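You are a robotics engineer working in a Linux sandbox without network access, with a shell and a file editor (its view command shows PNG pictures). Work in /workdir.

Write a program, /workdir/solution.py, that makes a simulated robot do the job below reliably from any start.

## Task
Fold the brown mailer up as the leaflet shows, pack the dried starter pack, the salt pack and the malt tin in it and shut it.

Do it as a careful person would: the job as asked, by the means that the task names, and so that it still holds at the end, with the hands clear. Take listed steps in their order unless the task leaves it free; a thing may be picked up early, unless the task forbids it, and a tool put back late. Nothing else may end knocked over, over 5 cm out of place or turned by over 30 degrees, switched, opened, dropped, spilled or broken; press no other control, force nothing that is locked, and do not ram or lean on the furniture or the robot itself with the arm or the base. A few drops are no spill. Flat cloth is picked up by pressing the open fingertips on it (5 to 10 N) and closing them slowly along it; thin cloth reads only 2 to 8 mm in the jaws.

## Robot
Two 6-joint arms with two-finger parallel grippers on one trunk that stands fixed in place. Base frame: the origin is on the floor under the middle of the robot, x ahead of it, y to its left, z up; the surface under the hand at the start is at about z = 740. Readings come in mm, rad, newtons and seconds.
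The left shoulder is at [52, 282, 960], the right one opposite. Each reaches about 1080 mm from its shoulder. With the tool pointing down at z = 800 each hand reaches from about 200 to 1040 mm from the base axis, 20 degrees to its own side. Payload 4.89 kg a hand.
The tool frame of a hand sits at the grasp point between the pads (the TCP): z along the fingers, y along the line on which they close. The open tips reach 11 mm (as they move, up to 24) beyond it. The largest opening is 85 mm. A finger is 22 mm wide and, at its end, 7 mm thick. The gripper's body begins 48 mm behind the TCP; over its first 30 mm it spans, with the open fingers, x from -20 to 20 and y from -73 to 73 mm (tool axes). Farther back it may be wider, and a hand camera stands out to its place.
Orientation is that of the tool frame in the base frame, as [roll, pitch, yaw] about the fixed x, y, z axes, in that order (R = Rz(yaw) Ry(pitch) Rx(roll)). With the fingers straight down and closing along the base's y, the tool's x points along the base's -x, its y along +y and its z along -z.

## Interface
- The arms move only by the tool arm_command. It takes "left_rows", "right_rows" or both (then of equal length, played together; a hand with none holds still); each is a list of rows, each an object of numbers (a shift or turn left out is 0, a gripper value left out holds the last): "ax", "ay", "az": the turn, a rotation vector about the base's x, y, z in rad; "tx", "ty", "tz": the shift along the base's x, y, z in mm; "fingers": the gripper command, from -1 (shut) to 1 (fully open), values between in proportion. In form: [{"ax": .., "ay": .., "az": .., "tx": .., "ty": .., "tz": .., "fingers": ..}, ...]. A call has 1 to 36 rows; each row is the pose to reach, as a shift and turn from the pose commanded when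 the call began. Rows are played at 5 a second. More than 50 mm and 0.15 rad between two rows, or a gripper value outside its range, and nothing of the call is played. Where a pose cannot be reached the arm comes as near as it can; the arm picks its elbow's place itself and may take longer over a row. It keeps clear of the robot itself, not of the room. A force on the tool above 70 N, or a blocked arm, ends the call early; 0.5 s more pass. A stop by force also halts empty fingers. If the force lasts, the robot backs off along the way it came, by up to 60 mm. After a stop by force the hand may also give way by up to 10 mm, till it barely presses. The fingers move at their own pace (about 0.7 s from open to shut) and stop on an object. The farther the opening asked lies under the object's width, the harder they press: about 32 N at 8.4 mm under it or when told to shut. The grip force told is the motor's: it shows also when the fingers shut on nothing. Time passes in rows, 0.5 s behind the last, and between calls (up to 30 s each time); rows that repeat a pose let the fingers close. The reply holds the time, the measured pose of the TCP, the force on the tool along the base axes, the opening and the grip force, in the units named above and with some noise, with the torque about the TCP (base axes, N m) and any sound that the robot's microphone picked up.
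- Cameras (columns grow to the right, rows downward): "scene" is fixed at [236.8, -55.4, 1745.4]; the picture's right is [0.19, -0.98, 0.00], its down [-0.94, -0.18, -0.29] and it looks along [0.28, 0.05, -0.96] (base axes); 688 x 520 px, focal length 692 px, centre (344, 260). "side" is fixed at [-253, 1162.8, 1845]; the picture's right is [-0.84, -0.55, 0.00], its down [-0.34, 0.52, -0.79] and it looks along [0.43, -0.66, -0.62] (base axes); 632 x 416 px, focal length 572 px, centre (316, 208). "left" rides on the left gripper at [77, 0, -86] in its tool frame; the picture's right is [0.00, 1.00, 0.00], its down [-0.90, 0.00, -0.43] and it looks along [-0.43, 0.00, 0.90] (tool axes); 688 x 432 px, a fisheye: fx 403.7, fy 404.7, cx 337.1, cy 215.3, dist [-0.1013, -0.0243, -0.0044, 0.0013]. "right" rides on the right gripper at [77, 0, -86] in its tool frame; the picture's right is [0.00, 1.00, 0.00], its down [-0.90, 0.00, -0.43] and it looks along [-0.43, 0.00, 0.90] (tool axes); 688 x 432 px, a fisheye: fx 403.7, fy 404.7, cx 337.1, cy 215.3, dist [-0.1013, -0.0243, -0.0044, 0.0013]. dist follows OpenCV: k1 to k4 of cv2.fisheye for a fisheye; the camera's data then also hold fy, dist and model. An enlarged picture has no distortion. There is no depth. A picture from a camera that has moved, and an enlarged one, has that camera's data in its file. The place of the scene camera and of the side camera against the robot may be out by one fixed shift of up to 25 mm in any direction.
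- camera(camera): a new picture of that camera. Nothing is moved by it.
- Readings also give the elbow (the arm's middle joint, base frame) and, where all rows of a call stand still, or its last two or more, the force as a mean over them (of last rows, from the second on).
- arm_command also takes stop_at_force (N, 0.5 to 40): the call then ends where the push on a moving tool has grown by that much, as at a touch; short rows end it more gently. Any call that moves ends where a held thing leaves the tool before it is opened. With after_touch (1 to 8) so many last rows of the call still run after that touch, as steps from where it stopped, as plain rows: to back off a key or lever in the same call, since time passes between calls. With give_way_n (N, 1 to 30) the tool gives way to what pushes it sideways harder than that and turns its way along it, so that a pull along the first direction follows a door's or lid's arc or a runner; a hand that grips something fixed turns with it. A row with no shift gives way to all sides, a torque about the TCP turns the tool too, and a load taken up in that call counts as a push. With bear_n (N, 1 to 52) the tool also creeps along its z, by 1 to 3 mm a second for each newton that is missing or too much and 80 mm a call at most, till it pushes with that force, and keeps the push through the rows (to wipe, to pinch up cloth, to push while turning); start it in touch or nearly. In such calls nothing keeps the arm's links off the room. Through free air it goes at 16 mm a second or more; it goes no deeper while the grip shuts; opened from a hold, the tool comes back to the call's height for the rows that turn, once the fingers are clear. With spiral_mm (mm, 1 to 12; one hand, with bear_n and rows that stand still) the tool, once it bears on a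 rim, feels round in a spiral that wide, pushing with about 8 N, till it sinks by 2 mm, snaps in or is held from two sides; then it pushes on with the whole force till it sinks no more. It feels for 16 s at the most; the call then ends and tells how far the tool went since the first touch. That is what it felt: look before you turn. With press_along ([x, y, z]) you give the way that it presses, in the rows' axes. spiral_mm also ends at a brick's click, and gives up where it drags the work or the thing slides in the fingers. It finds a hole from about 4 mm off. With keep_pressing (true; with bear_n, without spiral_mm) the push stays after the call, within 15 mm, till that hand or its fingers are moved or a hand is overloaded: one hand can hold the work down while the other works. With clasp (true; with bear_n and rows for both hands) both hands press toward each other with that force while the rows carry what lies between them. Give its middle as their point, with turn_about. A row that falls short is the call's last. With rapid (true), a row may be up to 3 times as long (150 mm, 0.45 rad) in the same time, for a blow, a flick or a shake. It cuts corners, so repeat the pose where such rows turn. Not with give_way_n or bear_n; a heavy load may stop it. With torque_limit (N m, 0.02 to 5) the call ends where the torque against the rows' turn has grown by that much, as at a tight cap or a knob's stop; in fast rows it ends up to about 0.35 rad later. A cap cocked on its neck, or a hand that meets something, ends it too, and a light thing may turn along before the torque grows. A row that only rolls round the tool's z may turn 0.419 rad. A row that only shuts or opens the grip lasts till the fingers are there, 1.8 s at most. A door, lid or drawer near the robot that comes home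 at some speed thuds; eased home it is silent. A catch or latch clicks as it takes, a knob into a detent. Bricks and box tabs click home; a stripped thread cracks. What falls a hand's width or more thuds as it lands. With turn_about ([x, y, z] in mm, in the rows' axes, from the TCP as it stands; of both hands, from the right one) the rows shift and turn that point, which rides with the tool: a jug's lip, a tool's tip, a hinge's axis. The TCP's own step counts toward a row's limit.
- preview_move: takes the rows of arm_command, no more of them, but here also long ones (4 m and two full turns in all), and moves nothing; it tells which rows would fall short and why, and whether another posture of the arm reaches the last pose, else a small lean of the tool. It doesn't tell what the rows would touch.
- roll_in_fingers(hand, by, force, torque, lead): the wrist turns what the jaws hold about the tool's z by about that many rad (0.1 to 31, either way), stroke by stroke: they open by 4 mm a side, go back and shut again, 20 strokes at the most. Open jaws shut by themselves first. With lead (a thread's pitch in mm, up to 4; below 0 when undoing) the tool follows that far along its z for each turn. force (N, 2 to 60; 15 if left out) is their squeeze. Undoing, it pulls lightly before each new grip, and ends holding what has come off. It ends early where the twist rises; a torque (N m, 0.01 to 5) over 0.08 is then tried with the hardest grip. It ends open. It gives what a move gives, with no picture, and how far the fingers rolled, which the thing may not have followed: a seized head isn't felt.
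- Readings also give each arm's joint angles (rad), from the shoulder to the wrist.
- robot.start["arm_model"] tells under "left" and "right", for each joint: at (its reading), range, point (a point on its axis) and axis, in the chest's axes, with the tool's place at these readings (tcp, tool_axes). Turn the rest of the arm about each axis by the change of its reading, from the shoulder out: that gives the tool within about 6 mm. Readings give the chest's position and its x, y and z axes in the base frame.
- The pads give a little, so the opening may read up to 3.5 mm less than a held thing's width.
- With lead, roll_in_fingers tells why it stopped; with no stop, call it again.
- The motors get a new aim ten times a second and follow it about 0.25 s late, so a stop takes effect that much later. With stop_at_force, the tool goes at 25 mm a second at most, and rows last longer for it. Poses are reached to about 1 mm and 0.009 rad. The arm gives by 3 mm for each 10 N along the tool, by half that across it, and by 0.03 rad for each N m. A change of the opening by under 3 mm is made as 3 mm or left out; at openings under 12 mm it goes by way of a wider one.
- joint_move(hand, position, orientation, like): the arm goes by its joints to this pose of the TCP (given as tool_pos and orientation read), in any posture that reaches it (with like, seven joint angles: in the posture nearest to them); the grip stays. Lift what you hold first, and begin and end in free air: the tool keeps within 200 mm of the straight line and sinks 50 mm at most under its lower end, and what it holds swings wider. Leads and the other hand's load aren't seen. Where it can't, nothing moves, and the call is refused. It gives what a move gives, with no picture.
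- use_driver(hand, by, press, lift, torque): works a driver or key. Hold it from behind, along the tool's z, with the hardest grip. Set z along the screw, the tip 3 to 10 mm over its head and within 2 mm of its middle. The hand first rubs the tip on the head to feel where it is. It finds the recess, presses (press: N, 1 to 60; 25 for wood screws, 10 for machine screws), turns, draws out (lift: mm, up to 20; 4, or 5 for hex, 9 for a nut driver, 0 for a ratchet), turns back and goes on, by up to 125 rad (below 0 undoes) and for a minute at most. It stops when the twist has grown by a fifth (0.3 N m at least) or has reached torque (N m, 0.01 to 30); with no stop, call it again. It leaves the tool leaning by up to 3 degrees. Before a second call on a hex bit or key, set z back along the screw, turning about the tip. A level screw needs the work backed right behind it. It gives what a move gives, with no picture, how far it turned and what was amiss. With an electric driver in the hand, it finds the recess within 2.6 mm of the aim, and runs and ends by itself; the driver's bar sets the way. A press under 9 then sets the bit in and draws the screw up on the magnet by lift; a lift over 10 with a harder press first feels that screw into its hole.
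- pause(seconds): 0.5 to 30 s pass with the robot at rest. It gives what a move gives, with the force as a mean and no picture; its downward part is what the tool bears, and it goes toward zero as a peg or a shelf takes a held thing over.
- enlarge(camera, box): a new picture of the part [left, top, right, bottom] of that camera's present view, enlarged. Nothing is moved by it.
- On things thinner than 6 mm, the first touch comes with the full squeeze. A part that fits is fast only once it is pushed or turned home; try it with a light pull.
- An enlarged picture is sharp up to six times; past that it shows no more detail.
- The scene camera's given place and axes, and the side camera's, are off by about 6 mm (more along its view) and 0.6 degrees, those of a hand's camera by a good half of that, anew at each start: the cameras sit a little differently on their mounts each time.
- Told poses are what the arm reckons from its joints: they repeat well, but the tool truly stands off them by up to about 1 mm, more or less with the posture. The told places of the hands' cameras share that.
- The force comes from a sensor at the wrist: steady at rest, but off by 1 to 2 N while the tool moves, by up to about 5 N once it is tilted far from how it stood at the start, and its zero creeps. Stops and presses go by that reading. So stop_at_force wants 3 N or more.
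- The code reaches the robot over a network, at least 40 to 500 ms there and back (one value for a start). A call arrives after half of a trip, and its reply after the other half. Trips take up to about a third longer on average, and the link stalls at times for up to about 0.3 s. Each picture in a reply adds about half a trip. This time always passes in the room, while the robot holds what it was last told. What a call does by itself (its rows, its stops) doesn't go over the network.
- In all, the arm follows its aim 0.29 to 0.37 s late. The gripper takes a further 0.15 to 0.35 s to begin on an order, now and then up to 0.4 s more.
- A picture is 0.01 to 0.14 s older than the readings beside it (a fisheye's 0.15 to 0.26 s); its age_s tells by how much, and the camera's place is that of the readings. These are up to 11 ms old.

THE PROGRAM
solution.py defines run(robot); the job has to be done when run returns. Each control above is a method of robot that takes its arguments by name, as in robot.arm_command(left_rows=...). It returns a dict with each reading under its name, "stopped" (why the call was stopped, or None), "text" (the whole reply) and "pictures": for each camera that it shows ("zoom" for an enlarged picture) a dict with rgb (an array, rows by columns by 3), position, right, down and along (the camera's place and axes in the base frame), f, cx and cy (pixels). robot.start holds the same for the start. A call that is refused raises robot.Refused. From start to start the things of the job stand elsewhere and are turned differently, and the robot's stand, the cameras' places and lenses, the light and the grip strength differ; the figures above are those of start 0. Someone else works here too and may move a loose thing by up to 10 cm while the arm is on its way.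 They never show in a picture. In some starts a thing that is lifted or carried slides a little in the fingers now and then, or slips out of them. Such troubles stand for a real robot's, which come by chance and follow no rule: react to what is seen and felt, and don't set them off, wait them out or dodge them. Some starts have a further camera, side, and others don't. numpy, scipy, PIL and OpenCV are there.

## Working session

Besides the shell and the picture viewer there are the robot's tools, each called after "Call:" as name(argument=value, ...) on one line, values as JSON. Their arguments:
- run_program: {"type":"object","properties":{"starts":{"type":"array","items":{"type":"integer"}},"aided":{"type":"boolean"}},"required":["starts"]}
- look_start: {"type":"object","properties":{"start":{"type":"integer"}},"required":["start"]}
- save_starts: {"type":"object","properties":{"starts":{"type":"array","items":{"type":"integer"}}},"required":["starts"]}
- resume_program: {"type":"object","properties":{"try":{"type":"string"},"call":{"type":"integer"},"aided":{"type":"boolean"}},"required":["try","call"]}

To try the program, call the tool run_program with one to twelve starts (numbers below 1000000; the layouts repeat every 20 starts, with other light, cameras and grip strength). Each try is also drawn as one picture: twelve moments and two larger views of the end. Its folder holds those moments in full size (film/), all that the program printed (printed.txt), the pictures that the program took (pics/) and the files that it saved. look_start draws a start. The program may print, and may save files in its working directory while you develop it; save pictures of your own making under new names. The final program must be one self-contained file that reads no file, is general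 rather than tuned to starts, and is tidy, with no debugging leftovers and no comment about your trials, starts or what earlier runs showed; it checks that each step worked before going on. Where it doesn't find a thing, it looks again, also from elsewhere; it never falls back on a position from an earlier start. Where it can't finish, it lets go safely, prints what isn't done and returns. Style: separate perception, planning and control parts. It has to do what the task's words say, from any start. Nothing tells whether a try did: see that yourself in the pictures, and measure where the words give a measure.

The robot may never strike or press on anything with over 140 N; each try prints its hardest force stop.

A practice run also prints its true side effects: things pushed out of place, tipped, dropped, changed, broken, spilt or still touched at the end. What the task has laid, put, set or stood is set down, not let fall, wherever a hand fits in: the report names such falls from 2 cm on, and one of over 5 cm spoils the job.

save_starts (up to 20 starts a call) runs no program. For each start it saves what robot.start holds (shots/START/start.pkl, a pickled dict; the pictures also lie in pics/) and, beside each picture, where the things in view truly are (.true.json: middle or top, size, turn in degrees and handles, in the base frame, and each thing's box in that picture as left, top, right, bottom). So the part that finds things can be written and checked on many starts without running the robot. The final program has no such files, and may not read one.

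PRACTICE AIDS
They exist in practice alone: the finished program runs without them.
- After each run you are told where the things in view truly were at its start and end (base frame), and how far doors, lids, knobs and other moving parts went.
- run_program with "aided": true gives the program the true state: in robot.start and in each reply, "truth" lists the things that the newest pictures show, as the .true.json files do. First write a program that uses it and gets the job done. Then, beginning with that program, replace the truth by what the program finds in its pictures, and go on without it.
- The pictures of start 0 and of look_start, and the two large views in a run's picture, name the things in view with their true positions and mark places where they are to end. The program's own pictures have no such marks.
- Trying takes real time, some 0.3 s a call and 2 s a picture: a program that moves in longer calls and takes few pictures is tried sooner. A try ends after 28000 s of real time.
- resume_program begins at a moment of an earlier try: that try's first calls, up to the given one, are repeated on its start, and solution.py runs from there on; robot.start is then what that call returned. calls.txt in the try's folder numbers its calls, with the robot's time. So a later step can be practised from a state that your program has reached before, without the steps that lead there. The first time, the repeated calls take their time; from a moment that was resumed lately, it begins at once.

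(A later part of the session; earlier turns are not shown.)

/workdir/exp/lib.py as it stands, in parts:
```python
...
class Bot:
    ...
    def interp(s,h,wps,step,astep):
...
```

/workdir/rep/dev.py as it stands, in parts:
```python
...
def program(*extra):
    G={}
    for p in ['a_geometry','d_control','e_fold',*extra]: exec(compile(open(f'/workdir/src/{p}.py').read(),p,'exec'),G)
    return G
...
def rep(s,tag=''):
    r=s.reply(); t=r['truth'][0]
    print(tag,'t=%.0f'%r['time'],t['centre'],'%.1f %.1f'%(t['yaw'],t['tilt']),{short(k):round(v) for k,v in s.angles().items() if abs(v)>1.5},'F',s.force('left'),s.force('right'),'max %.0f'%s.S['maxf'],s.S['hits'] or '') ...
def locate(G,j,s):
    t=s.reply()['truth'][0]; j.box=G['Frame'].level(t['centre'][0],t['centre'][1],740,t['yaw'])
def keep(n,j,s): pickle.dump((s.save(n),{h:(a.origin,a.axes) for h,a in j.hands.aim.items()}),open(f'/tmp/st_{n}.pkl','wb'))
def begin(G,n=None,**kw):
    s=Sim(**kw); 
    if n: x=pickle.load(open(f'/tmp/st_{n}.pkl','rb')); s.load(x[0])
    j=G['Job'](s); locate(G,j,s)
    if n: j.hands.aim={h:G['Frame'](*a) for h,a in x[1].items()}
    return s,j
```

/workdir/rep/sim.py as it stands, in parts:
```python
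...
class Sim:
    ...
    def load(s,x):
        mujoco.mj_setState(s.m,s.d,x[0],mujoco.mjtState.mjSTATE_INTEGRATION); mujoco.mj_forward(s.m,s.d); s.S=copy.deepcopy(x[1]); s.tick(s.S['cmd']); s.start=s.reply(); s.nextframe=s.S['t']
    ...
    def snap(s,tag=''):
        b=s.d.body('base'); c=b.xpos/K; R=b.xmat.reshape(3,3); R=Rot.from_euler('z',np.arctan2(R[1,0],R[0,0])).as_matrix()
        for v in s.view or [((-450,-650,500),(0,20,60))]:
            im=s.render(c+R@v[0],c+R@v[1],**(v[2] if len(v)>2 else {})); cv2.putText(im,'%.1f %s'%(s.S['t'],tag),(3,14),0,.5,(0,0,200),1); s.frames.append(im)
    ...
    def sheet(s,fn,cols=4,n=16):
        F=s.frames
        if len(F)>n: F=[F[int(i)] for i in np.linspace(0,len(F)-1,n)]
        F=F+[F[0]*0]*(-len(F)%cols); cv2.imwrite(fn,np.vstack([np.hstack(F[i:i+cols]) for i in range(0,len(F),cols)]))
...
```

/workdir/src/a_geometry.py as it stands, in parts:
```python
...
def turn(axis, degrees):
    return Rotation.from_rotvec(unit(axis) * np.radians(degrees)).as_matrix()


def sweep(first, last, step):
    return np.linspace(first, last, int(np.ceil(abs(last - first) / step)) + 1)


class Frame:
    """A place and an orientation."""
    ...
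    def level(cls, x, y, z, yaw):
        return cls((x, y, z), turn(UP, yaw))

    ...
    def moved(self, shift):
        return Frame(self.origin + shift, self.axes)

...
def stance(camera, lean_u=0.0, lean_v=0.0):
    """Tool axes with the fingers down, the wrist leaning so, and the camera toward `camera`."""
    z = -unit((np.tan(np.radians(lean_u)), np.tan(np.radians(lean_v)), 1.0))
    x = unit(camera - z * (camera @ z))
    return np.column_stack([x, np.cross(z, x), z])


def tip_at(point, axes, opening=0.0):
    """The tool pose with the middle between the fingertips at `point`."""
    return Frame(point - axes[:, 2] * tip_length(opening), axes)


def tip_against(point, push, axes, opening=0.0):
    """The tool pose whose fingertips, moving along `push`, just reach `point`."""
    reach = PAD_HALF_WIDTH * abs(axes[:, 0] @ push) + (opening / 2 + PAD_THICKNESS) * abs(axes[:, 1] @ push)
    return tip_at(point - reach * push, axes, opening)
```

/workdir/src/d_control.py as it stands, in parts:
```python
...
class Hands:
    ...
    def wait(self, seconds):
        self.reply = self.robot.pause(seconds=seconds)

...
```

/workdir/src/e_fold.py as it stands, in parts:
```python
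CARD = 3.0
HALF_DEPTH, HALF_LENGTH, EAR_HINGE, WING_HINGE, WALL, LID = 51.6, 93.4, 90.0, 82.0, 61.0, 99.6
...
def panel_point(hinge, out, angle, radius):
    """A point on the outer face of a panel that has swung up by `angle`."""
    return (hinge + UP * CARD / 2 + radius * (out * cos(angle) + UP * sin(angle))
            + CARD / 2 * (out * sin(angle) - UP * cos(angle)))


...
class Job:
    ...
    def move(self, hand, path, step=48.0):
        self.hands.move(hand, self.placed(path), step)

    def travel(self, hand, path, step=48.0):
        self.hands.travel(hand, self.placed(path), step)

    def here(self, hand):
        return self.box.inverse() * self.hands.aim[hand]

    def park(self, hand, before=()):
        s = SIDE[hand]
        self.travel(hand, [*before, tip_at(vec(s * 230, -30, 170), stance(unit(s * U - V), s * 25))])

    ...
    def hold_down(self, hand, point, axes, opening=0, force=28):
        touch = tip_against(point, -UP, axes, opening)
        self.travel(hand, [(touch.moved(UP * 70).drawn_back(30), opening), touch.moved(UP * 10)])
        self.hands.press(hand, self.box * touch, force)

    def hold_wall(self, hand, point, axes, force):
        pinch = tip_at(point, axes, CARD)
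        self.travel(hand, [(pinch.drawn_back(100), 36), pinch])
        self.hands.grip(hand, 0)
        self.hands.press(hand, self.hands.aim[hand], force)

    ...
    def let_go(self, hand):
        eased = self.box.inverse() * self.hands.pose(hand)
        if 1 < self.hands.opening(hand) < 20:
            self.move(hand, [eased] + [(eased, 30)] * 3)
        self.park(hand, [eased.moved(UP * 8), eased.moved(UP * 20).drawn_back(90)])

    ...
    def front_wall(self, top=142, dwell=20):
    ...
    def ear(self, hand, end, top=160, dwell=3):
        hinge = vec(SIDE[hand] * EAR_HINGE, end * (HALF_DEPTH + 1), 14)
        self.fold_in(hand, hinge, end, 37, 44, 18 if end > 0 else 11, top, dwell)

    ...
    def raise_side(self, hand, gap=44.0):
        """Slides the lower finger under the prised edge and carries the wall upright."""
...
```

```bash
cd /workdir; cat src/e_fold.py; cat /tmp/t1.py; cat rep/dev.py
```

```text
CARD = 3.0
HALF_DEPTH, HALF_LENGTH, EAR_HINGE, WING_HINGE, WALL, LID = 51.6, 93.4, 90.0, 82.0, 61.0, 99.6
SIDE_REACH = 126.9


def panel_point(hinge, out, angle, radius):
    """A point on the outer face of a panel that has swung up by `angle`."""
    return (hinge + UP * CARD / 2 + radius * (out * cos(angle) + UP * sin(angle))
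            + CARD / 2 * (out * sin(angle) - UP * cos(angle)))


def panel_path(hinge, out, axes, angles, radii):
    """Tool poses that keep the shut fingertips' near edge on a panel's outer face as it swings up."""
    near_edge = PAD_HALF_WIDTH * unit(axes[:, 0] * (axes[:, 0] @ out))
    return [tip_at(panel_point(hinge, out, a, r) + near_edge, axes)
            for a, r in zip(angles, np.broadcast_to(radii, len(angles)))]


def finger_at(point, toward, axes, opening, behind=0.0):
    """The tool pose with the tip of the finger on the side `toward` at `point`, `behind` its pad's face."""
    across = unit(axes[:, 1] * (axes[:, 1] @ toward))
    return tip_at(point - across * (opening / 2 + behind), axes, opening)


class Job:
    def __init__(self, robot):
        self.hands = Hands(robot)
        self.box = None

    # --- moves in the mailer's frame ---
    def placed(self, path):
        return [(self.box * p[0], p[1]) if isinstance(p, tuple) else self.box * p for p in path]

    def move(self, hand, path, step=48.0):
        self.hands.move(hand, self.placed(path), step)

    def travel(self, hand, path, step=48.0):
        self.hands.travel(hand, self.placed(path), step)

    def here(self, hand):
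        return self.box.inverse() * self.hands.aim[hand]

    def park(self, hand, before=()):
        s = SIDE[hand]
        self.travel(hand, [*before, tip_at(vec(s * 230, -30, 170), stance(unit(s * U - V), s * 25))])

    # --- holding ---
    def hold_down(self, hand, point, axes, opening=0, force=28):
        touch = tip_against(point, -UP, axes, opening)
        self.travel(hand, [(touch.moved(UP * 70).drawn_back(30), opening), touch.moved(UP * 10)])
        self.hands.press(hand, self.box * touch, force)

    def hold_wall(self, hand, point, axes, force):
        pinch = tip_at(point, axes, CARD)
        self.travel(hand, [(pinch.drawn_back(100), 36), pinch])
        self.hands.grip(hand, 0)
        self.hands.press(hand, self.hands.aim[hand], force)

    def hold_front(self, hand, force=14):
        s = SIDE[hand]
        self.hold_wall(hand, vec(s * 38, -HALF_DEPTH, 30), stance(s * U, s * 20), force)

    def hold_end(self, hand):
        s = SIDE[hand]
        self.hold_wall(hand, vec(s * 90, -16, 30), stance(-V, 0, -24), 10)

    def let_go(self, hand):
        eased = self.box.inverse() * self.hands.pose(hand)
        if 1 < self.hands.opening(hand) < 20:
            self.move(hand, [eased] + [(eased, 30)] * 3)
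        self.park(hand, [eased.moved(UP * 8), eased.moved(UP * 20).drawn_back(90)])

    def bite(self, hand, hinge, out, reach, axes, squeeze):
        """Sets the fingertips on the table beside a flat panel's edge and against it."""
        beside, against = panel_path(hinge, out, axes, (0, 0), (reach + 5, reach - squeeze))
        self.travel(hand, [(beside.moved(UP * 110), 0), beside.moved(UP * 10)])
        down = self.hands.press(hand, self.box * beside, 3.0)
        sunk = down.origin[2] - (self.box * beside).origin[2]
        self.move(hand, [against.moved(UP * sunk)] * 2, step=4)

    # --- step 2 ---
    def break_back_crease(self, squeeze=(4, 7, 14), top=62):
        self.hold_down("left", vec(10, 86, CARD), stance(V - 1.3 * U, -24, 20))
        hinge, axes, reach = vec(35, HALF_DEPTH, 0), stance(-V, 0, 3), 2 * HALF_DEPTH + WALL
        self.bite("right", hinge, -V, reach, axes, squeeze[0])
        angles = np.r_[sweep(1.5, 18, 2), sweep(22, top, 5)]
        self.move("right", panel_path(hinge, -V, axes, angles, reach - np.interp(angles, (0, 20, 62), squeeze)))
        down = panel_path(hinge, -V, axes, (50, 38, 24), (reach - 8, reach, reach + 16))
        self.travel("right", down + [down[-1].moved(vec(30, -10, 70))])

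    def front_wall(self, top=142, dwell=20):
        hinge, axes = vec(35, -HALF_DEPTH, 0), stance(-V, 0, 3)
        self.bite("right", hinge, -V, WALL, axes, 5)
        angles = np.r_[sweep(3, 30, 4), sweep(38, top, 9)]
        self.move("right", panel_path(hinge, -V, axes, angles, np.interp(angles, (0, 40, 90), (56, 54, 50))))
        self.hands.wait(dwell)
        back = panel_path(hinge, -V, axes, sweep(top, 60, 15), 50)
        self.park("right", back + [back[-1].moved(vec(0, -20, 80))])

    def back_wall(self, top=142, dwell=20):
        hinge = vec(10, HALF_DEPTH, 0)
        low, axes = stance(-V, 0, 10), stance(-V, 0, 24)
        start = panel_path(hinge, V, low, [17], 228)[0]
        self.travel("left", [(start.moved(vec(-60, -20, 130)), 0), start.moved(UP * 90), start])
        angles, radii = zip((24, 205), (36, 195), (48, 190), (60, 188), (72, 186), (84, 185), (96, 184), (104, 165),
                            (108, 125), (110, 85), (114, 52), (122, 52), (132, 52), (top, 52))
        self.move("left", panel_path(hinge, V, axes, angles, radii), step=30)
        self.hands.wait(dwell)
        back = panel_path(hinge, V, axes, sweep(top, 60, 15), 52)
        self.park("left", back + [back[-1].moved(vec(-150, 30, 60)), back[-1].moved(vec(-240, 20, 110))])

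    # --- steps 3 and 6 ---
    def fold_in(self, hand, hinge, end, radius, lean, lean_back, top, dwell):
        """Swings an ear or wing round its upright crease; `end` is 1 at the back and -1 at the front."""
        s = SIDE[hand]

        def pose(a):
            along, push = vec(s * cos(a), -end * sin(a), 0), vec(-s * sin(a), -end * cos(a), 0)
            axes = turn(UP, s * end * np.interp(a, (0, 50, 120), (8, 0, -lean_back))) @ stance(-V, s * lean)
            return tip_against(hinge + radius * along - push * CARD / 2, push, axes)

        start = pose(-28)
        self.travel(hand, [(start.drawn_back(90), 0), start])
        self.move(hand, [pose(a) for a in sweep(-15, top, 14)])
        self.hands.wait(dwell)
        self.travel(hand, [pose(a) for a in sweep(top, 55, 22)] + [pose(55).drawn_back(80)])

    def ear(self, hand, end, top=160, dwell=3):
        hinge = vec(SIDE[hand] * EAR_HINGE, end * (HALF_DEPTH + 1), 14)
        self.fold_in(hand, hinge, end, 37, 44, 18 if end > 0 else 11, top, dwell)

    def wing(self, hand, top=165, dwell=3):
        self.fold_in(hand, vec(SIDE[hand] * WING_HINGE, HALF_DEPTH + 2, 104), 1, 39, 62, 18, top, dwell)

    # --- steps 4 and 5 ---
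    def prise_side(self, hand, squeeze=(3, 6, 13), top=36):
        s = SIDE[hand]
        hinge, out, axes = vec(s * HALF_LENGTH, -27, 0), s * U, stance(s * U, -s * 2.5)
        self.bite(hand, hinge, out, SIDE_REACH, axes, squeeze[0])
        angles = sweep(1.5, top, 2.5)
        path = panel_path(hinge, out, axes, angles, SIDE_REACH - np.interp(angles, (0, 18, 36), squeeze))
        self.move(hand, path)
        self.travel(hand, [path[-1].moved(vec(s * 30, 0, -25)), path[-1].moved(vec(s * 65, 0, -25))])

    def raise_side(self, hand, gap=44.0):
        """Slides the lower finger under the prised edge and carries the wall upright."""
        s = SIDE[hand]
        hinge, out = vec(s * HALF_LENGTH, -22, 0), s * U
        axes = lambda a: stance(-V, s * np.interp(a, (20, 90), (50, 20)), np.interp(a, (30, 70), (0, -8)))
        low = lambda r: finger_at(hinge + out * r + UP * 8, out, axes(0), gap)
        self.travel(hand, [(low(SIDE_REACH + 12).moved(UP * 30), gap), low(SIDE_REACH + 12)])
        path = [low(SIDE_REACH - 16)] + [finger_at(panel_point(hinge, out, a, r), out, axes(a), gap) for a, r in
                                         zip(sweep(10, 100, 9), np.linspace(108, 100, 11))]
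        self.move(hand, path + path[-1:], step=14)
        back = [finger_at(panel_point(hinge, out, a, r), out, axes(a), gap) for a, r in ((75, 105), (55, 112), (45, 150))]
        self.travel(hand, back)

    def roll(self, hand, gap=39.0):
        s = SIDE[hand]

        def pose(outer, top, r):
            """The inner fingertip on the inner wall, r from its crease."""
            way = lambda a: vec(s * cos(a), 0, sin(a))
            axes = stance(-V, s * np.interp(outer + top, (90, 160), (28, 0)), -10)
            touch = (vec(s * HALF_LENGTH, -4, CARD / 2) + WALL * way(outer) + (7 + r) * way(outer + top)
                     + (CARD / 2 + 3.3) * way(outer + top - 90))
            return finger_at(touch + 3.3 * axes[:, 2], -s * U, axes, gap, 3.3)

        start = pose(34, 0, 42)
        self.travel(hand, [(start.moved(vec(s * 40, 0, 50)), gap), start.moved(vec(s * 30, 0, 0))])
        path = [pose(a, 0, 40) for a in sweep(44, 90, 10)] + [pose(90, a, np.interp(a, (0, 90), (40, 32))) for a in sweep(12, 90, 13)]
        axes = path[-1].axes
        middle = HALF_LENGTH + CARD / 2 + 2 - gap / 2
        path += [tip_at(vec(s * middle, -4, z), axes, gap) for z in sweep(58, 22, 7)]
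        self.move(hand, path)
        shut = tip_at(vec(s * 90, -4, 20), axes, 10)
        self.move(hand, [(shut, 0)] * 6, step=6)

    # --- steps 6 and 7 ---
    def tuck_flap(self, top=108, gap=9.0):
        crease = vec(-62, HALF_DEPTH + 2, CARD / 2 + WALL + LID)

        def pose(a):
            axes = turn(U, a) @ np.column_stack([UP, -V, U])
            return tip_at(crease + turn(U, a) @ vec(0, 0, 33), axes, gap)

        self.travel("left", [(pose(0).drawn_back(110), 40), pose(0)])
        self.hands.grip("left", gap)
        self.move("left", [pose(a) for a in sweep(0, top, 8)] + [pose(top)] + [pose(a) for a in sweep(top, 48, 8)])
        self.hands.grip("left", 34)
        self.travel("left", [pose(48).drawn_back(110)])

    def shut_lid(self, bend=113, gap=44.0):
        hinge = vec(10, HALF_DEPTH, CARD / 2 + WALL)

        def pose(lid, flap):
            """The front finger's tip on the flap while the rear finger's lies on the lid."""
            lid_axes, flap_axes = turn(U, lid), turn(U, lid + flap)
            crease = hinge + lid_axes @ vec(0, 0, LID)
            on_flap = crease + flap_axes @ vec(0, CARD / 2, 32)
            inward, down = lid_axes @ V, lid_axes @ -UP
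            depth = CARD / 2 - (on_flap - crease) @ inward
            on_lid = on_flap + inward * depth + down * np.sqrt(gap ** 2 - depth ** 2)
            across = unit(on_lid - on_flap)
            return tip_at((on_lid + on_flap) / 2, np.column_stack([U, -across, np.cross(U, -across)]), gap)

        first = pose(22, bend)
        axes = stance(U)
        start = finger_at(hinge + vec(0, -27, 145), -V, axes, gap)
        self.travel("right", [(start.moved(vec(120, 0, 30)), gap), start.moved(UP * 30)])
        path = [start, start.moved(vec(0, -4, -30)), start.moved(vec(0, -18, -50)), pose(32, bend - 6)]
        path += [pose(a, bend) for a in sweep(38, 56, 6)] + [pose(a, bend - 0.25 * (a - 56)) for a in sweep(58, 66, 2)]
        self.move("right", path, step=16)
        axes = path[-1].axes
        rear = lambda v, z: finger_at(vec(hinge[0], v, z), V, axes, gap)
        self.move("right", [rear(-14, 88), rear(-18, 80), rear(-18, 66)], step=8)
        self.hands.press("right", self.box * rear(-18, 61), 6)
from dev import *
G=program(); globals().update({k:G[k] for k in('V','U','UP','vec','stance','sweep','panel_path')})
s,j=begin(G); s.view=[((-550,-450,380),(0,20,70),dict(fov=42,W=380,Hh=290))]
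def st(n): rep(s,n); locate(G,j,s); keep(n,j,s); s.snap(n)
j.park('right'); j.break_back_crease(); st('break')
j.let_go('left'); j.hold_down('left',vec(10,20,3),stance(V-1.3*U,-24,20)); st('rock')
j.front_wall(); st('front')
j.hold_down('right',vec(178,0,3),stance(U,22),70,24); j.let_go('left'); st('h')
j.back_wall(); st('back')
j.let_go('right'); j.hold_front('right'); st('h')
j.ear('left',1); j.ear('left',-1); j.park('left'); st('lears')
j.let_go('right'); j.hold_front('left'); st('h')
j.ear('right',1); j.ear('right',-1); st('ears')
j.prise_side('right'); st('prise'); j.raise_side('right'); j.park('right'); st('rside')
j.let_go('left'); j.hold_front('right'); st('h')
j.prise_side('left'); st('prise'); j.raise_side('left'); st('sides')
j.roll('left'); st('lroll')
s.sheet('/workdir/view/a.png',4,16)
import sys,pickle,time; sys.path.insert(0,'/workdir/rep'); sys.path.insert(0,'/workdir')
from sim import *
np.set_printoptions(precision=1,suppress=True,linewidth=200)
def program(*extra):
    G={}
    for p in ['a_geometry','d_control','e_fold',*extra]: exec(compile(open(f'/workdir/src/{p}.py').read(),p,'exec'),G)
    return G
def short(n): return ''.join(w[0] for w in n.split()) if n!='lid' else n
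def rep(s,tag=''):
    r=s.reply(); t=r['truth'][0]
    print(tag,'t=%.0f'%r['time'],t['centre'],'%.1f %.1f'%(t['yaw'],t['tilt']),{short(k):round(v) for k,v in s.angles().items() if abs(v)>1.5},'F',s.force('left'),s.force('right'),'max %.0f'%s.S['maxf'],s.S['hits'] or ''); s.S['hits']={}; s.S['maxf']=0
def locate(G,j,s):
    t=s.reply()['truth'][0]; j.box=G['Frame'].level(t['centre'][0],t['centre'][1],740,t['yaw'])
def keep(n,j,s): pickle.dump((s.save(n),{h:(a.origin,a.axes) for h,a in j.hands.aim.items()}),open(f'/tmp/st_{n}.pkl','wb'))
def begin(G,n=None,**kw):
    s=Sim(**kw); 
    if n: x=pickle.load(open(f'/tmp/st_{n}.pkl','rb')); s.load(x[0])
    j=G['Job'](s); locate(G,j,s)
    if n: j.hands.aim={h:G['Frame'](*a) for h,a in x[1].items()}
    return s,j
```

```bash
cd /workdir; cat exp/lib.py; cat exp/e3.py; cat rect.py; cat build.py last.sh r; ls shots/15 shots/15/pics; cat shots/15/pics/*scene.true.json | head -c 3500
```

```text
import numpy as np, json, time, pickle
from scipy.spatial.transform import Rotation as Rot, Slerp
np.set_printoptions(precision=2, suppress=True, linewidth=200)
def unit(v):
    v=np.asarray(v,float); return v/np.linalg.norm(v)
def frame(z,y):
    z=unit(z); y=np.asarray(y,float); y=unit(y-z*(y@z)); return np.c_[np.cross(y,z),y,z]
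def frame_x(z,x):
    z=unit(z); x=np.asarray(x,float); x=unit(x-z*(x@z)); return np.c_[x,np.cross(z,x),z]
def rot(axis,deg): return Rot.from_rotvec(unit(axis)*np.radians(deg)).as_matrix()
class Bot:
    def __init__(s,robot):
        s.r=robot; s.last=robot.start; s.cmd={}; s.grip={}
        for h in ('left','right'):
            s.sync(h); s.grip[h]=s.last[h+'_gripper_width']
    def meas(s,h):
        return np.array(s.last[h+'_tool_pos'],float),Rot.from_euler('xyz',s.last[h+'_orientation']).as_matrix()
    def sync(s,h): s.cmd[h]=s.meas(h)
    def force(s,h): return np.array(s.last[h+'_force'])
    def interp(s,h,wps,step,astep):
        p,R=s.cmd[h]; g=None; out=[]
        for w in wps:
            q=p if w[0] is None else np.asarray(w[0],float); Q=R if w[1] is None else w[1]
            if len(w)>2 and w[2] is not None: g=w[2]
            rv=Rot.from_matrix(Q@R.T).as_rotvec()
            n=max(1,int(np.ceil(max(np.linalg.norm(q-p)/step,np.linalg.norm(rv)/astep)-1e-6)))
            for i in range(1,n+1):
                out.append((p+(q-p)*i/n,Rot.from_rotvec(rv*i/n).as_matrix()@R,g))
            p,R=q,Q
        return out
    def rows(s,h,seq):
        p0,R0=s.cmd[h]; rows=[]
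        for p,R,g in seq:
            a=Rot.from_matrix(R@R0.T).as_rotvec(); d=p-p0
            r=dict(tx=float(d[0]),ty=float(d[1]),tz=float(d[2]),ax=float(a[0]),ay=float(a[1]),az=float(a[2]))
            if g is not None: r['fingers']=float(np.clip(g/42.5-1,-1,1))
            rows.append(r)
        return rows
    def move(s,left=None,right=None,step=40,astep=0.13,**kw):
        seq={h:s.interp(h,w,step,astep) for h,w in (('left',left),('right',right)) if w}
        n=max(len(q) for q in seq.values())
        for h in seq: seq[h]+= [seq[h][-1]]*(n-len(seq[h]))
        for i in range(0,n,36):
            s.last=s.r.arm_command(**{h+'_rows':s.rows(h,q[i:i+36]) for h,q in seq.items()},**kw)
            if s.last['stopped'] or any(k in kw for k in('bear_n','give_way_n')):
                pass
                for h in seq: s.sync(h)
                if s.last['stopped']: break
            else:
                for h,q in seq.items():
                    s.cmd[h]=q[i:i+36][-1][:2]
                    e=np.linalg.norm(s.meas(h)[0]-s.cmd[h][0])
                    if e>12: print('  off by',h,round(e,1),s.extra())
        x=s.extra()
        if x: print('   >',x.replace('the force on the tool changed by as much as was asked; the commanded pose now lies on the row\'s line, as far along as the tool got','touch'))
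        return s.last
    def extra(s):
        return ' | '.join(l for l in s.last['text'].split('\n') if not l.startswith(('time','left_','right_','chest','left joints allow','right joints allow')))
    def show(s,tag,hs=('left','right')):
        print(tag,'t=%.1f'%s.last['time'],*[f"{h[0].upper()} p={s.meas(h)[0]} f={s.force(h)} w={s.last[h+'_gripper_width']}" for h in hs])
    def truth(s,r=None):
        return {t['name'].replace('brown mailer ',''):t for t in (r or s.last).get('truth',[])}
PIV={'back wall':(0,51.6),'front wall':(0,-51.6),'left outer wall':(-93.4,0),'right outer wall':(93.4,0)}
class MF:
    def __init__(s,c,yaw):
        s.c=np.array([c[0],c[1],740.]); s.R=rot([0,0,1],yaw)
    def p(s,*v): return s.c+s.R@np.array(v,float).ravel()
    def d(s,*v): return s.R@np.array(v,float).ravel()
def tip(P,R,off=(0,0,24)): return (np.asarray(P)-R@np.array(off,float),R)
def project(c,P):
    d=np.asarray(P)-c['position']; return np.array([c['f']*(d@c['right'])/(d@c['along'])+c['cx'],c['f']*(d@c['down'])/(d@c['along'])+c['cy']])
CAMS={}
def snap(b,cam,P,size=260,tag=''):
    c=CAMS.get(cam) or b.r.camera(camera=cam)['pictures'][cam]; CAMS[cam]=c
    q=project(c,P); w=0.5*c['f']*size/np.linalg.norm(P-c['position']); H,W=c['rgb'].shape[:2]
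    r=b.r.enlarge(camera=cam,box=[max(0,int(q[0]-w)),max(0,int(q[1]-w*H/W)),min(W,int(q[0]+w)),min(H,int(q[1]+w*H/W))])
    angles(b,r,tag); return r
def angles(b,r=None,tag=''):
    t=b.truth(r); m=t.get('brown mailer',{})
    print('   ',tag,m.get('centre'),m.get('yaw'),m.get('tilt'),{''.join(w[0] for w in k.split()) if k!='lid' else k:v['now'] for k,v in t.items() if 'now' in v})

SIG=[[200.8, -23.0, 1722.5], [250.2, -35.0, 1740.8], [257.0, -59.6, 1753.7], [321.4, 8.9, 1766.3], [184.8, -73.1, 1723.4], [258.1, 132.9, 1752.9], [110.0, -84.0, 2073.3], [320.3, -72.7, 1764.0], [304.6, -65.2, 1762.5], [293.5, -227.6, 1725.4], [331.0, 107.1, 1768.6], [418.1, -55.3, 1774.5]]
def variant(robot): return int(np.argmin(np.linalg.norm(np.array(SIG)-robot.start['pictures']['scene']['position'],axis=1)))
def run(robot):
    b=Bot(robot); M=MF([442,125.5],-105)
    out=np.array([0,-1.,0]); hinge=np.array([-25,-51.6,0]); th=-3
    up=np.array([0,0,1.])
    RL=frame_x(M.d(-out*np.tan(np.radians(th))-up),M.d(out))
    off=(-11,0,24)
    b.last=robot.camera(camera='left')
    def rep(a):
        t=b.truth(); print(a,'F',b.force('left')@M.R,'R',b.force('right')[2],(b.meas('left')[0]-M.c)@M.R,{''.join(w[0] for w in k.split()):v['now'] for k,v in t.items() if abs(v.get('now',0))>0.9})
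    def at(a,r=50):
        x=np.radians(a); return tip(M.p(hinge+out*(r*np.cos(x)+1.5*np.sin(x))+up*(r*np.sin(x)+1.5-1.5*np.cos(x))),RL,off)
    def go(a0,a1): b.move(left=[at(a) for a in np.linspace(a0,a1,max(2,int(abs(a1-a0)/10)+1))]+[at(a1)]*2)
    def w(s): b.last=robot.pause(seconds=s)
    go(60,60); w(1.5); rep('zero')
    go(60,92); w(1.5); rep(92)
    go(92,110); w(1.5); rep(110)
    go(110,128); w(1.5); rep(128)
    go(128,143); w(1.5); rep(143)
    w(15); rep(143)
    go(143,110); w(1.5); rep(110)
    go(110,60); rep('rel')
    go(60,143);go(143,60); rep('rel')
    go(60,160); rep(160); go(160,60); rep('rel')
    def ins(a,r=50):
        x=np.radians(a); return tip(M.p([-70,-51.6,0]+out*(r*np.cos(x)-1.5*np.sin(x))+up*(r*np.sin(x)+1.5+1.5*np.cos(x))),RL,(11,0,24))
    b.move(left=[(b.cmd['left'][0]+[0,0,40],None),(ins(100)[0]+[0,0,30],None),ins(100)])
    a0=100
    for A in (60,30,5):
        b.move(left=[ins(a) for a in np.linspace(a0,A,8)]+[ins(A)]*6); rep(A)
        b.move(left=[ins(a) for a in np.linspace(A,a0,8)]); rep('rel')
import json,cv2,numpy as np
def load(p):
    d=json.load(open(p+'.json')); d={k:(np.array(v) if isinstance(v,list) else v) for k,v in d.items()}
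    d['rgb']=cv2.imread(p+'.png')[:,:,::-1].copy(); return d
def project(c,P):
    d=P-c['position']; x=d@c['right']; y=d@c['down']; z=d@c['along']
    if c.get('model')=='fisheye':
        r=np.hypot(x,y)+1e-9; th=np.arctan2(r,z); k=c['dist']
        td=th*(1+k[0]*th**2+k[1]*th**4+k[2]*th**6+k[3]*th**8)
        return np.stack([c['f']*td*x/r+c['cx'],c['fy']*td*y/r+c['cy']],-1)
    return np.stack([c['f']*x/z+c['cx'],c['f']*y/z+c['cy']],-1)
def rect(c,cen,yaw,xr,yr,s,z):
    u=np.arange(xr[0],xr[1],1/s); v=np.arange(yr[1],yr[0],-1/s)
    U,V=np.meshgrid(u,v); a=np.radians(yaw)
    P=np.stack([cen[0]+U*np.cos(a)-V*np.sin(a),cen[1]+U*np.sin(a)+V*np.cos(a),0*U+z],-1)
    q=project(c,P).astype(np.float32)
    return cv2.remap(c['rgb'],q[...,0],q[...,1],cv2.INTER_CUBIC)
import sys,glob
def text(parts): return ''.join(open(p).read() for p in parts)
if __name__=='__main__':
    open('/workdir/solution.py','w').write(text(sys.argv[1:]))
ls -d /workdir/runs/* | tail -1
#!/bin/bash
PYTHONPATH=$PYTHONPATH:/workdir/rep:/workdir python3 "$@"
shots/15:
pics
start.pkl

shots/15/pics:
000_left.json
000_left.png
000_left.true.json
000_right.json
000_right.png
000_right.true.json
000_scene.json
000_scene.png
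000_scene.true.json
000_side.json
000_side.png
000_side.true.json
{"time_s": 0.0, "things": [{"name": "brown mailer", "centre": [438.0, 126.0, 741.0], "size": [186.0, 103.0, 3.0], "yaw": -105.0, "tilt": 0, "foot_top_z": [740.0, 743.0], "box": [187, 272, 319, 361]}, {"name": "dried starter pack", "centre": [510.0, -119.0, 748.0], "size": [70.0, 45.0, 17.0], "yaw": 171.0, "tilt": 0, "foot_top_z": [740.0, 757.0], "box": [389, 241, 421, 288]}, {"name": "brown mailer inside", "top": [442.0, 125.0, 743.0], "size": [142.0, 76.0], "yaw": -105.0}, {"name": "salt pack", "centre": [635.0, -127.0, 748.0], "size": [65.0, 40.0, 17.0], "yaw": 94.0, "tilt": 0, "foot_top_z": [740.0, 757.0], "box": [383, 178, 426, 207]}, {"name": "malt tin", "centre": [382.0, -257.0, 748.0], "size": [46.0, 46.0, 17.0], "yaw": 127.0, "tilt": 0, "foot_top_z": [740.0, 757.0], "box": [485, 323, 517, 354]}, {"name": "lid disc", "centre": [590.0, -360.0, 750.0], "size": [54.0, 54.0, 21.0], "yaw": -90.0, "tilt": 0, "foot_top_z": [740.0, 761.0], "box": [530, 197, 563, 228]}, {"name": "raisin jar", "centre": [525.0, -490.0, 799.0], "size": [80.0, 80.0, 118.0], "yaw": -90.0, "tilt": 0, "foot_top_z": [740.0, 858.0], "box": [606, 203, 684, 270]}, {"name": "jar seal", "centre": [495.0, -350.0, 745.0], "size": [54.0, 54.0, 10.0], "yaw": -90.0, "tilt": 0, "foot_top_z": [740.0, 749.0], "box": [532, 251, 566, 283]}, {"name": "stoneware weight", "centre": [405.0, -360.0, 752.0], "size": [42.0, 42.0, 24.0], "yaw": -90.0, "tilt": 0, "foot_top_z": [740.0, 763.0], "box": [549, 308, 578, 335]}, {"name": "leaflet", "centre": [804.0, -490.0, 873.0], "size": [420.0, 193.0, 265.0], "yaw": -90.0, "tilt": 0, "foot_top_z": [740.0, 1005.0], "box": [476, 0, 680, 152]}, {"name": "brown mailer left lid wing", "centre": [622.0, 183.0, 741.0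], "handles": [[638.0, 202.0, 741.0]], "moves": "turns", "axis": [0.96, -0.27, 0.0], "pivot": [615.0, 162.0, 741.0], "now": 0.0, "shut_open": [90.0, 0.0], "box": [201, 189, 238, 238]}, {"name": "bored bung", "centre": [405.0, -445.0, 749.0], "size": [26.0, 25.0, 19.0], "yaw": -90.0, "tilt": 0, "foot_top_z": [740.0, 759.0], "box": [610, 309, 630, 327]}, {"name": "brown mailer lid", "centre": [595.0, 83.0, 741.0], "moves": "turns", "axis": [-0.27, -0.96, 0.0], "pivot": [547.0, 96.0, 741.0], "now": -0.0, "shut_open": [90.0, 0.0], "box": [223, 185, 335, 260]}, {"name": "brown mailer left back ear", "centre": [546.0, 213.0, 741.0], "handles": [[546.0, 230.0, 741.0]], "moves": "turns", "axis": [0.96, -0.27, 0.0], "pivot": [542.0, 191.0, 741.0], "now": 0.0, "shut_open": [90.0, 0.0], "box": [181, 237, 218, 271]}, {"name": "brown mailer back wall", "centre": [517.0, 104.0, 741.0], "moves": "turns", "axis": [-0.27, -0.96, 0.0], "pivot": [488.0, 112.0, 741.0], "now": -0.0, "shut_open": [90.0, 0.0], "box": [207, 238, 326, 297]}, {"name": "brown mailer tuck flap", "centre": [669.0, 62.0, 741.0], "handles": [[687.0, 57.0, 741.0]], "moves": "turns", "axis": [-0.27, -0.96, 0.0], "pivot": [643.0, 70.0, 741.0], "now": -0.0, "shut_open": [90.0, 0.0], "box": [242, 160, 336, 204]}]}
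```

View /workdir/start0/pics/000_scene.png

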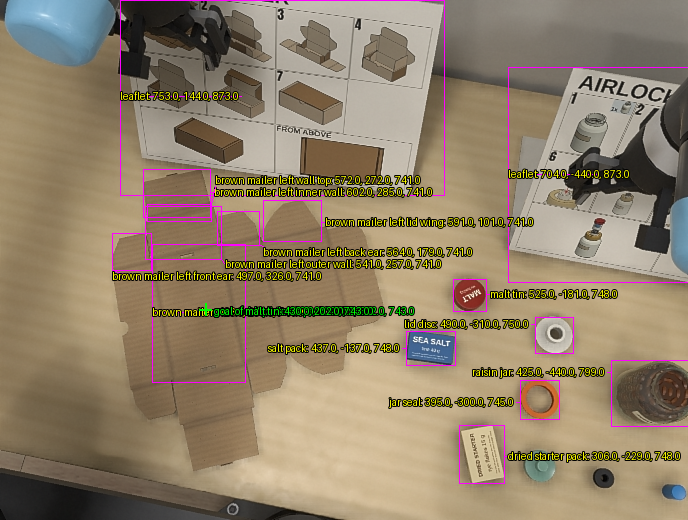

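```bash
cd /workdir; ls -la view pics | head -60; ls runs/002_start1/pics | head -30
```

```text
pics:
total 8
drwxr-xr-x  2 agent agent 4096 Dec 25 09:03 .
drwxr-xr-x 10 agent agent 4096 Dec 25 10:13 ..

view:
total 2804
drwxr-xr-x  2 agent agent    4096 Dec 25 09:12 .
drwxr-xr-x 10 agent agent    4096 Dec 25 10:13 ..
-rw-r--r--  1 agent agent  488042 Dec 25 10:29 a.png
-rw-r--r--  1 agent agent 2368655 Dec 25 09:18 b.png
000_left.json
000_left.png
000_right.json
000_right.png
000_scene.json
000_scene.png
000_side.json
000_side.png
001_zoom.json
001_zoom.png
002_zoom.json
002_zoom.png
003_zoom.json
003_zoom.png
004_zoom.json
004_zoom.png
005_zoom.json
005_zoom.png
006_zoom.json
006_zoom.png
007_zoom.json
007_zoom.png
008_zoom.json
008_zoom.png
009_zoom.json
009_zoom.png
010_zoom.json
010_zoom.png
013_scene.json
013_scene.png
```

```bash
cd /workdir; cat sheet.py; python3 sheet.py view/a.png 4 0.5 runs/002_start1/pics/00[1-8]_zoom.png
```

```text
import sys,cv2,numpy as np
def sheet(files,out,cols=3,scale=1.0,labels=None):
    ims=[cv2.imread(f) if isinstance(f,str) else f for f in files]
    ims=[cv2.resize(i,None,fx=scale,fy=scale,interpolation=cv2.INTER_AREA if scale<1 else cv2.INTER_CUBIC) for i in ims]
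    h=max(i.shape[0] for i in ims); w=max(i.shape[1] for i in ims)
    rows=(len(ims)+cols-1)//cols
    S=np.zeros((rows*h,cols*w,3),np.uint8)
    for k,i in enumerate(ims):
        r,c=divmod(k,cols); S[r*h:r*h+i.shape[0],c*w:c*w+i.shape[1]]=i
        l=labels[k] if labels else (files[k].split('/')[-1][:-4] if isinstance(files[k],str) else str(k))
        cv2.putText(S,l,(c*w+4,r*h+16),0,0.55,(0,0,0),3);cv2.putText(S,l,(c*w+4,r*h+16),0,0.55,(0,255,255),1)
    cv2.imwrite(out,S)
if __name__=='__main__':
    sheet(sys.argv[4:],sys.argv[1],int(sys.argv[2]),float(sys.argv[3]))
```

View /workdir/view/a.png

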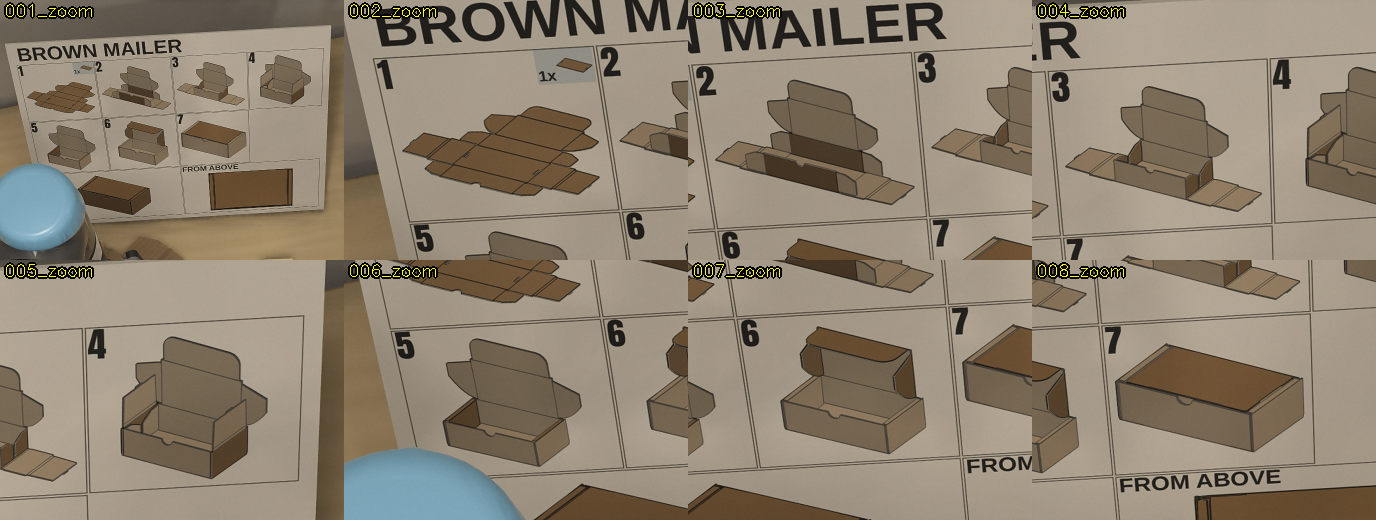

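```bash
cd /workdir; cat > /tmp/k1.py <<'E'
from dev import *
G=program(); globals().update({k:G[k] for k in('V','U','UP','vec','stance','sweep','Frame','tip_at','unit','turn')})
for h in ARMS: print(h,np.degrees(ARMS[h].rng).round().tolist(),np.degrees(ARMS[h].q0))
from scipy.spatial.transform import Slerp
def reach(h,poses):
    a=ARMS[h]; q=a.q0.copy(); p,R=a.fk(q)[:2]; worst=0
    for P in poses:
        S=Slerp([0,1],Rot.from_matrix([R,P.axes]))
        for t in np.linspace(0,1,25):
            q,e=a.ik(p+(P.origin-p)*t,S(t).as_matrix(),q); worst=max(worst,e)
        p,R=P.origin,P.axes
    return np.degrees(q).round(),round(worst,1)
for X,Y in((320,280),(420,300),(500,360)):
    B=Frame.level(X,Y,740,-90)
    for name,ax in(('cam up',stance(U,-60)),('cam up,v-20',turn(UP,25)@stance(U,-60)),('cam -v',stance(-V,-60)),('cam down',stance(-U,-55))):
        for pt in((-55,232,15),(-55,52,180),(-55,-90,115)):
            print(X,Y,name,pt,*reach('left',[B*tip_at(vec(-150,100,200),stance(-V)),B*tip_at(vec(*pt),ax)]))
E
./r /tmp/k1.py; python3 -c "
import pickle; s=pickle.load(open('/workdir/shots/15/start.pkl','rb')); print(s['text'][:1500])"
```

```text
left [[-170.0, 170.0], [-95.0, 112.0], [2.0, 164.0], [-66.0, 273.0], [-170.0, 170.0], [-175.0, 175.0]] [12.5 14.5 85.2 99.6 90.  12.6]
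right [[-170.0, 170.0], [-95.0, 112.0], [2.0, 164.0], [-66.0, 273.0], [-170.0, 170.0], [-175.0, 175.0]] [ -7.3   5.4 104.5 109.9  90.   -7.2]
320 280 cam up (-55, 232, 15) [-32.  35. 118. 111.  42.  39.] 0.0
320 280 cam up (-55, 52, 180) [-48.  -6. 136.  78.  55.  24.] 0.0
320 280 cam up (-55, -90, 115) [-77. -19. 156.  78.  79.   6.] 0.0
320 280 cam up,v-20 (-55, 232, 15) [-36.  35. 137. 153.  32.  68.] 0.0
320 280 cam up,v-20 (-55, 52, 180) [-63. -26. 150.  77.  47.  33.] 0.0
320 280 cam up,v-20 (-55, -90, 115) [-129.  -65.  164.   40.  102.   -7.] 5.1
320 280 cam -v (-55, 232, 15) [-32.  35. 118. 111.  42. -51.] 0.0
320 280 cam -v (-55, 52, 180) [-48.  -6. 136.  78.  55. -66.] 0.0
320 280 cam -v (-55, -90, 115) [-77. -19. 156.  78.  79. -84.] 0.0
320 280 cam down (-55, 232, 15) [ -30.   33.  120.  117.   45. -136.] 0.0
320 280 cam down (-55, 52, 180) [ -46.  -10.  136.   81.   56. -151.] 0.0
320 280 cam down (-55, -90, 115) [ -76.  -27.  156.   76.   79. -172.] 0.0
420 300 cam up (-55, 232, 15) [-28.  43. 101. 105.  40.  43.] 0.0
420 300 cam up (-55, 52, 180) [-39.   8. 123.  83.  48.  31.] 0.0
420 300 cam up (-55, -90, 115) [-57.  -1. 144.  88.  61.  18.] 0.0
420 300 cam up,v-20 (-55, 232, 15) [-31.  41. 121. 151.  31.  78.] 0.0
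420 300 cam up,v-20 (-55, 52, 180) [-47.  -6. 140. 101.  37.  51.] 0.0
420 300 cam up,v-20 (-55, -90, 115) [-76. -19. 158.  85.  57.  22.] 0.0
420 300 cam -v (-55, 232, 15) [-28.  43. 101. 105.  40. -47.] 0.0
420 300 cam -v (-55, 52, 180) [-39.   8. 123.  83.  48. -59.] 0.0
420 300 cam -v (-55, -90, 115) [-57.  -1. 144.  88.  61. -72.] 0.0
420 300 cam down (-55, 232, 15) [ -27.   41.  102.  111.   43. -132.] 0.0
420 300 cam down (-55, 52, 180) [ -38.    5.  124.   87.   50. -144.] 0.0
420 300 cam down (-55, -90, 115) [ -55.   -5.  145.   90.   62. -158.] 0.0
500 360 cam up (-55, 232, 15) [-29.  52.  81.  93.  41.  42.] 0.0
500 360 cam up (-55, 52, 180) [-39.  20. 107.  79.  48.  32.] 0.0
500 360 cam up (-55, -90, 115) [-52.  12. 129.  88.  57.  22.] 0.0
500 360 cam up,v-20 (-55, 232, 15) [-32.  46. 105. 139.  31.  76.] 0.0
500 360 cam up,v-20 (-55, 52, 180) [-45.   8. 127. 104.  35.  54.] 0.0
500 360 cam up,v-20 (-55, -90, 115) [-63.   1. 145.  99.  47.  32.] 0.0
500 360 cam -v (-55, 232, 15) [-29.  52.  81.  93.  41. -48.] 0.0
500 360 cam -v (-55, 52, 180) [-39.  20. 107.  79.  48. -58.] 0.0
500 360 cam -v (-55, -90, 115) [-52.  12. 129.  88.  57. -68.] 0.0
500 360 cam down (-55, 232, 15) [ -29.   50.   84.   99.   44. -133.] 0.0
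500 360 cam down (-55, 52, 180) [ -38.   17.  108.   84.   50. -144.] 0.0
500 360 cam down (-55, -90, 115) [ -50.    9.  131.   92.   59. -155.] 0.0
time: 0.0
left_tool_pos: [609.3, 161.0, 1063.6]
left_orientation: [3.141, 0.0, -3.14]
left_force: [0.0, 0.0, 0.0]
left_ft_torque: [0.0, 0.0, 0.0]
left_gripper_width: 85.1
left_gripper_force: 0.2
left_joint angles: [0.218, 0.253, 0.0, 1.487, 1.738, 1.571, 0.22]
left_elbow: [162.2, 390.1, 1371.1]
right_tool_pos: [581.6, -351.1, 1007.2]
right_orientation: [-3.141, 0.0, 3.14]
right_force: [0.0, 0.0, 0.0]
right_ft_torque: [0.0, 0.0, 0.0]
right_gripper_width: 85.1
right_gripper_force: 0.0
right_joint angles: [-0.127, 0.094, 0.0, 1.824, 1.918, 1.571, -0.126]
right_elbow: [100.9, -418.0, 1382.9]
chest position: [0.1, -0.1, 960.1]
chest axes: [[1.0, 0.0004, 0.0], [-0.0004, 1.0, 0.0], [0.0, 0.0, 1.0]]
```

```bash
cd /workdir; python3 - <<'E'
import re
p='src/e_fold.py'; t=open(p).read()
a=t.index('    def break_back_crease'); b=t.index('    def front_wall')
t=t[:a]+t[b:]
a=t.index('    def back_wall'); b=t.index('    # --- steps 3 and 6')
t=t[:a]+'''    def heel(self, holder, pivot, angle, pitch=0.0):
        """Tips the mailer up on its far side with the hand that pinches the front wall; returns the way back."""
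        level, s = self.here(holder), SIDE[holder]
        about = vec(s * pivot, -HALF_DEPTH, 0)
        spin = turn(V, s * angle) @ turn(U, pitch)
        self.move(holder, [Frame(about + spin @ (level.origin - about), spin @ level.axes)], step=15)
        return level

    def scoop(self, hand, point, reach):
        """Slides the shut fingers, lying low, under a panel from the side."""
        s = SIDE[hand]
        under = tip_at(point, stance(-s * U, s * 60))
        outside = under.moved(s * U * reach)
        self.travel(hand, [(outside.moved(UP * 60), 0), outside, under], step=40)

    def back_wall(self, top=142, dwell=20):
        self.hold_front("right")
        self.let_go("left")
        level = self.heel("right", 220, 12, 8)
        self.scoop("left", vec(-50, 230, 14), 70)
        self.move("right", [level], step=15)
        self.let_go("right")
        self.hold_side("right")
        hinge, axes = vec(-50, HALF_DEPTH, 0), stance(U, -60)

        def pose(a):
            push = -V * sin(a) + UP * cos(a)
            return tip_against(panel_point(hinge, V, a, 178), push, turn(UP, np.interp(a, (30, 90), (0, -15))) @ axes)

        self.move("left", [pose(a) for a in sweep(12, top, 8)])
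        self.hands.wait(dwell)
        back = [pose(a) for a in sweep(top, 62, 13)]
        self.park("left", back + [back[-1].moved(vec(-120, 0, 20))])

'''+t[b:]
a=t.index('    def prise_side'); b=t.index('    def roll')
t=t[:a]+'''    def raise_side(self, hand, top=98):
        s, holder = SIDE[hand], OTHER[hand]
        hinge, out, axes = vec(s * HALF_LENGTH, -26, 0), s * U, stance(-s * U, s * 60)
        level = self.heel(holder, HALF_LENGTH, 8)
        self.scoop(hand, hinge + out * 104 + UP * 14, 60)
        self.move(holder, [level], step=15)
        pose = lambda a: tip_against(panel_point(hinge, out, a, 104), -out * sin(a) + UP * cos(a), axes)
        self.move(hand, [pose(a) for a in sweep(18, top, 10)] + [pose(top)] * 3)
        self.travel(hand, [pose(a) for a in sweep(top, 50, 16)] + [pose(50).moved(out * 70)])

'''+t[b:]
t=t.replace('''    def hold_front(self, hand, force=14):
        s = SIDE[hand]
        self.hold_wall(hand, vec(s * 38, -HALF_DEPTH, 30), stance(s * U, s * 20), force)
''','''    def hold_side(self, hand):
        s = SIDE[hand]
        self.hold_down(hand, vec(s * 178, 0, CARD), stance(s * U, s * 22), 70, 24)

    def hold_front(self, hand, force=5):
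        s = SIDE[hand]
        self.hold_wall(hand, vec(s * 30, -HALF_DEPTH - 1, 38), stance(s * U, s * 15, -3), force)
''')
open(p,'w').write(t)
E
cat > /tmp/t1.py <<'E'
from dev import *
G=program(); globals().update({k:G[k] for k in('V','U','UP','vec','stance','sweep','panel_path')})
s,j=begin(G); s.view=[((-550,-450,380),(0,20,70),dict(fov=50,W=340,Hh=260))]
def st(n): rep(s,n); locate(G,j,s); keep(n,j,s); s.snap(n)
def spy(name):
    f=getattr(j,name)
    def g(*a,**k):
        r=f(*a,**k); rep(s,'  '+name); s.snap(name); return r
    setattr(j,name,g)
for n in ('hold_front','heel','scoop','hold_side'): spy(n)
j.park('right'); j.hold_down('left',vec(10,20,3),stance(V-1.3*U,-24,20)); st('rock')
j.front_wall(); st('front')
j.back_wall(); st('back')
j.ear('left',1); j.ear('left',-1); st('lears')
j.hold_side('left'); j.let_go('right')
j.ear('right',1); j.ear('right',-1); j.park('right'); st('ears')
s.sheet('/workdir/view/a.png',4,16)
E
time ./r /tmp/t1.py
```

```text
rock t=8 [440.  280.  741.5] -90.0 0.0 {} F [-0.4 -0.  27.1] [ 0. -0.  0.] max 27 
front t=42 [443.3 279.8 741.5] -89.2 0.0 {'fw': 80} F [ 0.2  0.  27. ] [-0. -0.  0.] max 45 {('hands', 'left box', 'right box', 0): 38.1, ('hands', 'left box', 'right box', 10): 38.5}
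  hold_front t=47 [443.6 279.9 741.4] -89.2 0.0 {'fw': 87} F [ 0.6  0.1 27. ] [-2.1 -0.5  4.6] max 27 
  heel t=52 [443.8 275.8 783.7] -89.2 12.7 {'fw': 75, 'rwt': 2, 'riw': 2} F [0. 0. 0.] [-0.   0.  -0.2] max 27 
  scoop t=57 [441.4 269.5 787.3] -90.7 5.8 {'fw': 75, 'tf': 2, 'llw': -8} F [ 6.2  4.3 -0.1] [-6.2 -4.2 -0.2] max 13 {('left cpl', 'left lid wing'): 56.4}
  hold_side t=65 [474.2  74.5 744.5] -125.7 3.5 {'fw': 5, 'bw': 28, 'rfe': 9, 'row': 26} F [-0.  0.  0.] [-1.2 -1.3 32.4] max 38 {('left cpl', 'left lid wing'): 57.0}
back t=96 [473.8  75.3 742.5] -126.1 1.2 {'bw': 31, 'rfe': 9, 'row': 25} F [ 0. -0.  0.] [-0.3  0.5 28.5] max 32 Traceback (most recent call last):
  File "/tmp/t1.py", line 14, in <module>
    j.ear('left',1); j.ear('left',-1); st('lears')
    ~~~~~^^^^^^^^^^
  File "e_fold", line 148, in ear
  File "e_fold", line 141, in fold_in
  File "e_fold", line 39, in travel
  File "d_control", line 74, in travel
Trouble: the left hand fell 11 mm short

real	0m8.045s
user	0m8.040s
sys	0m0.108s
```

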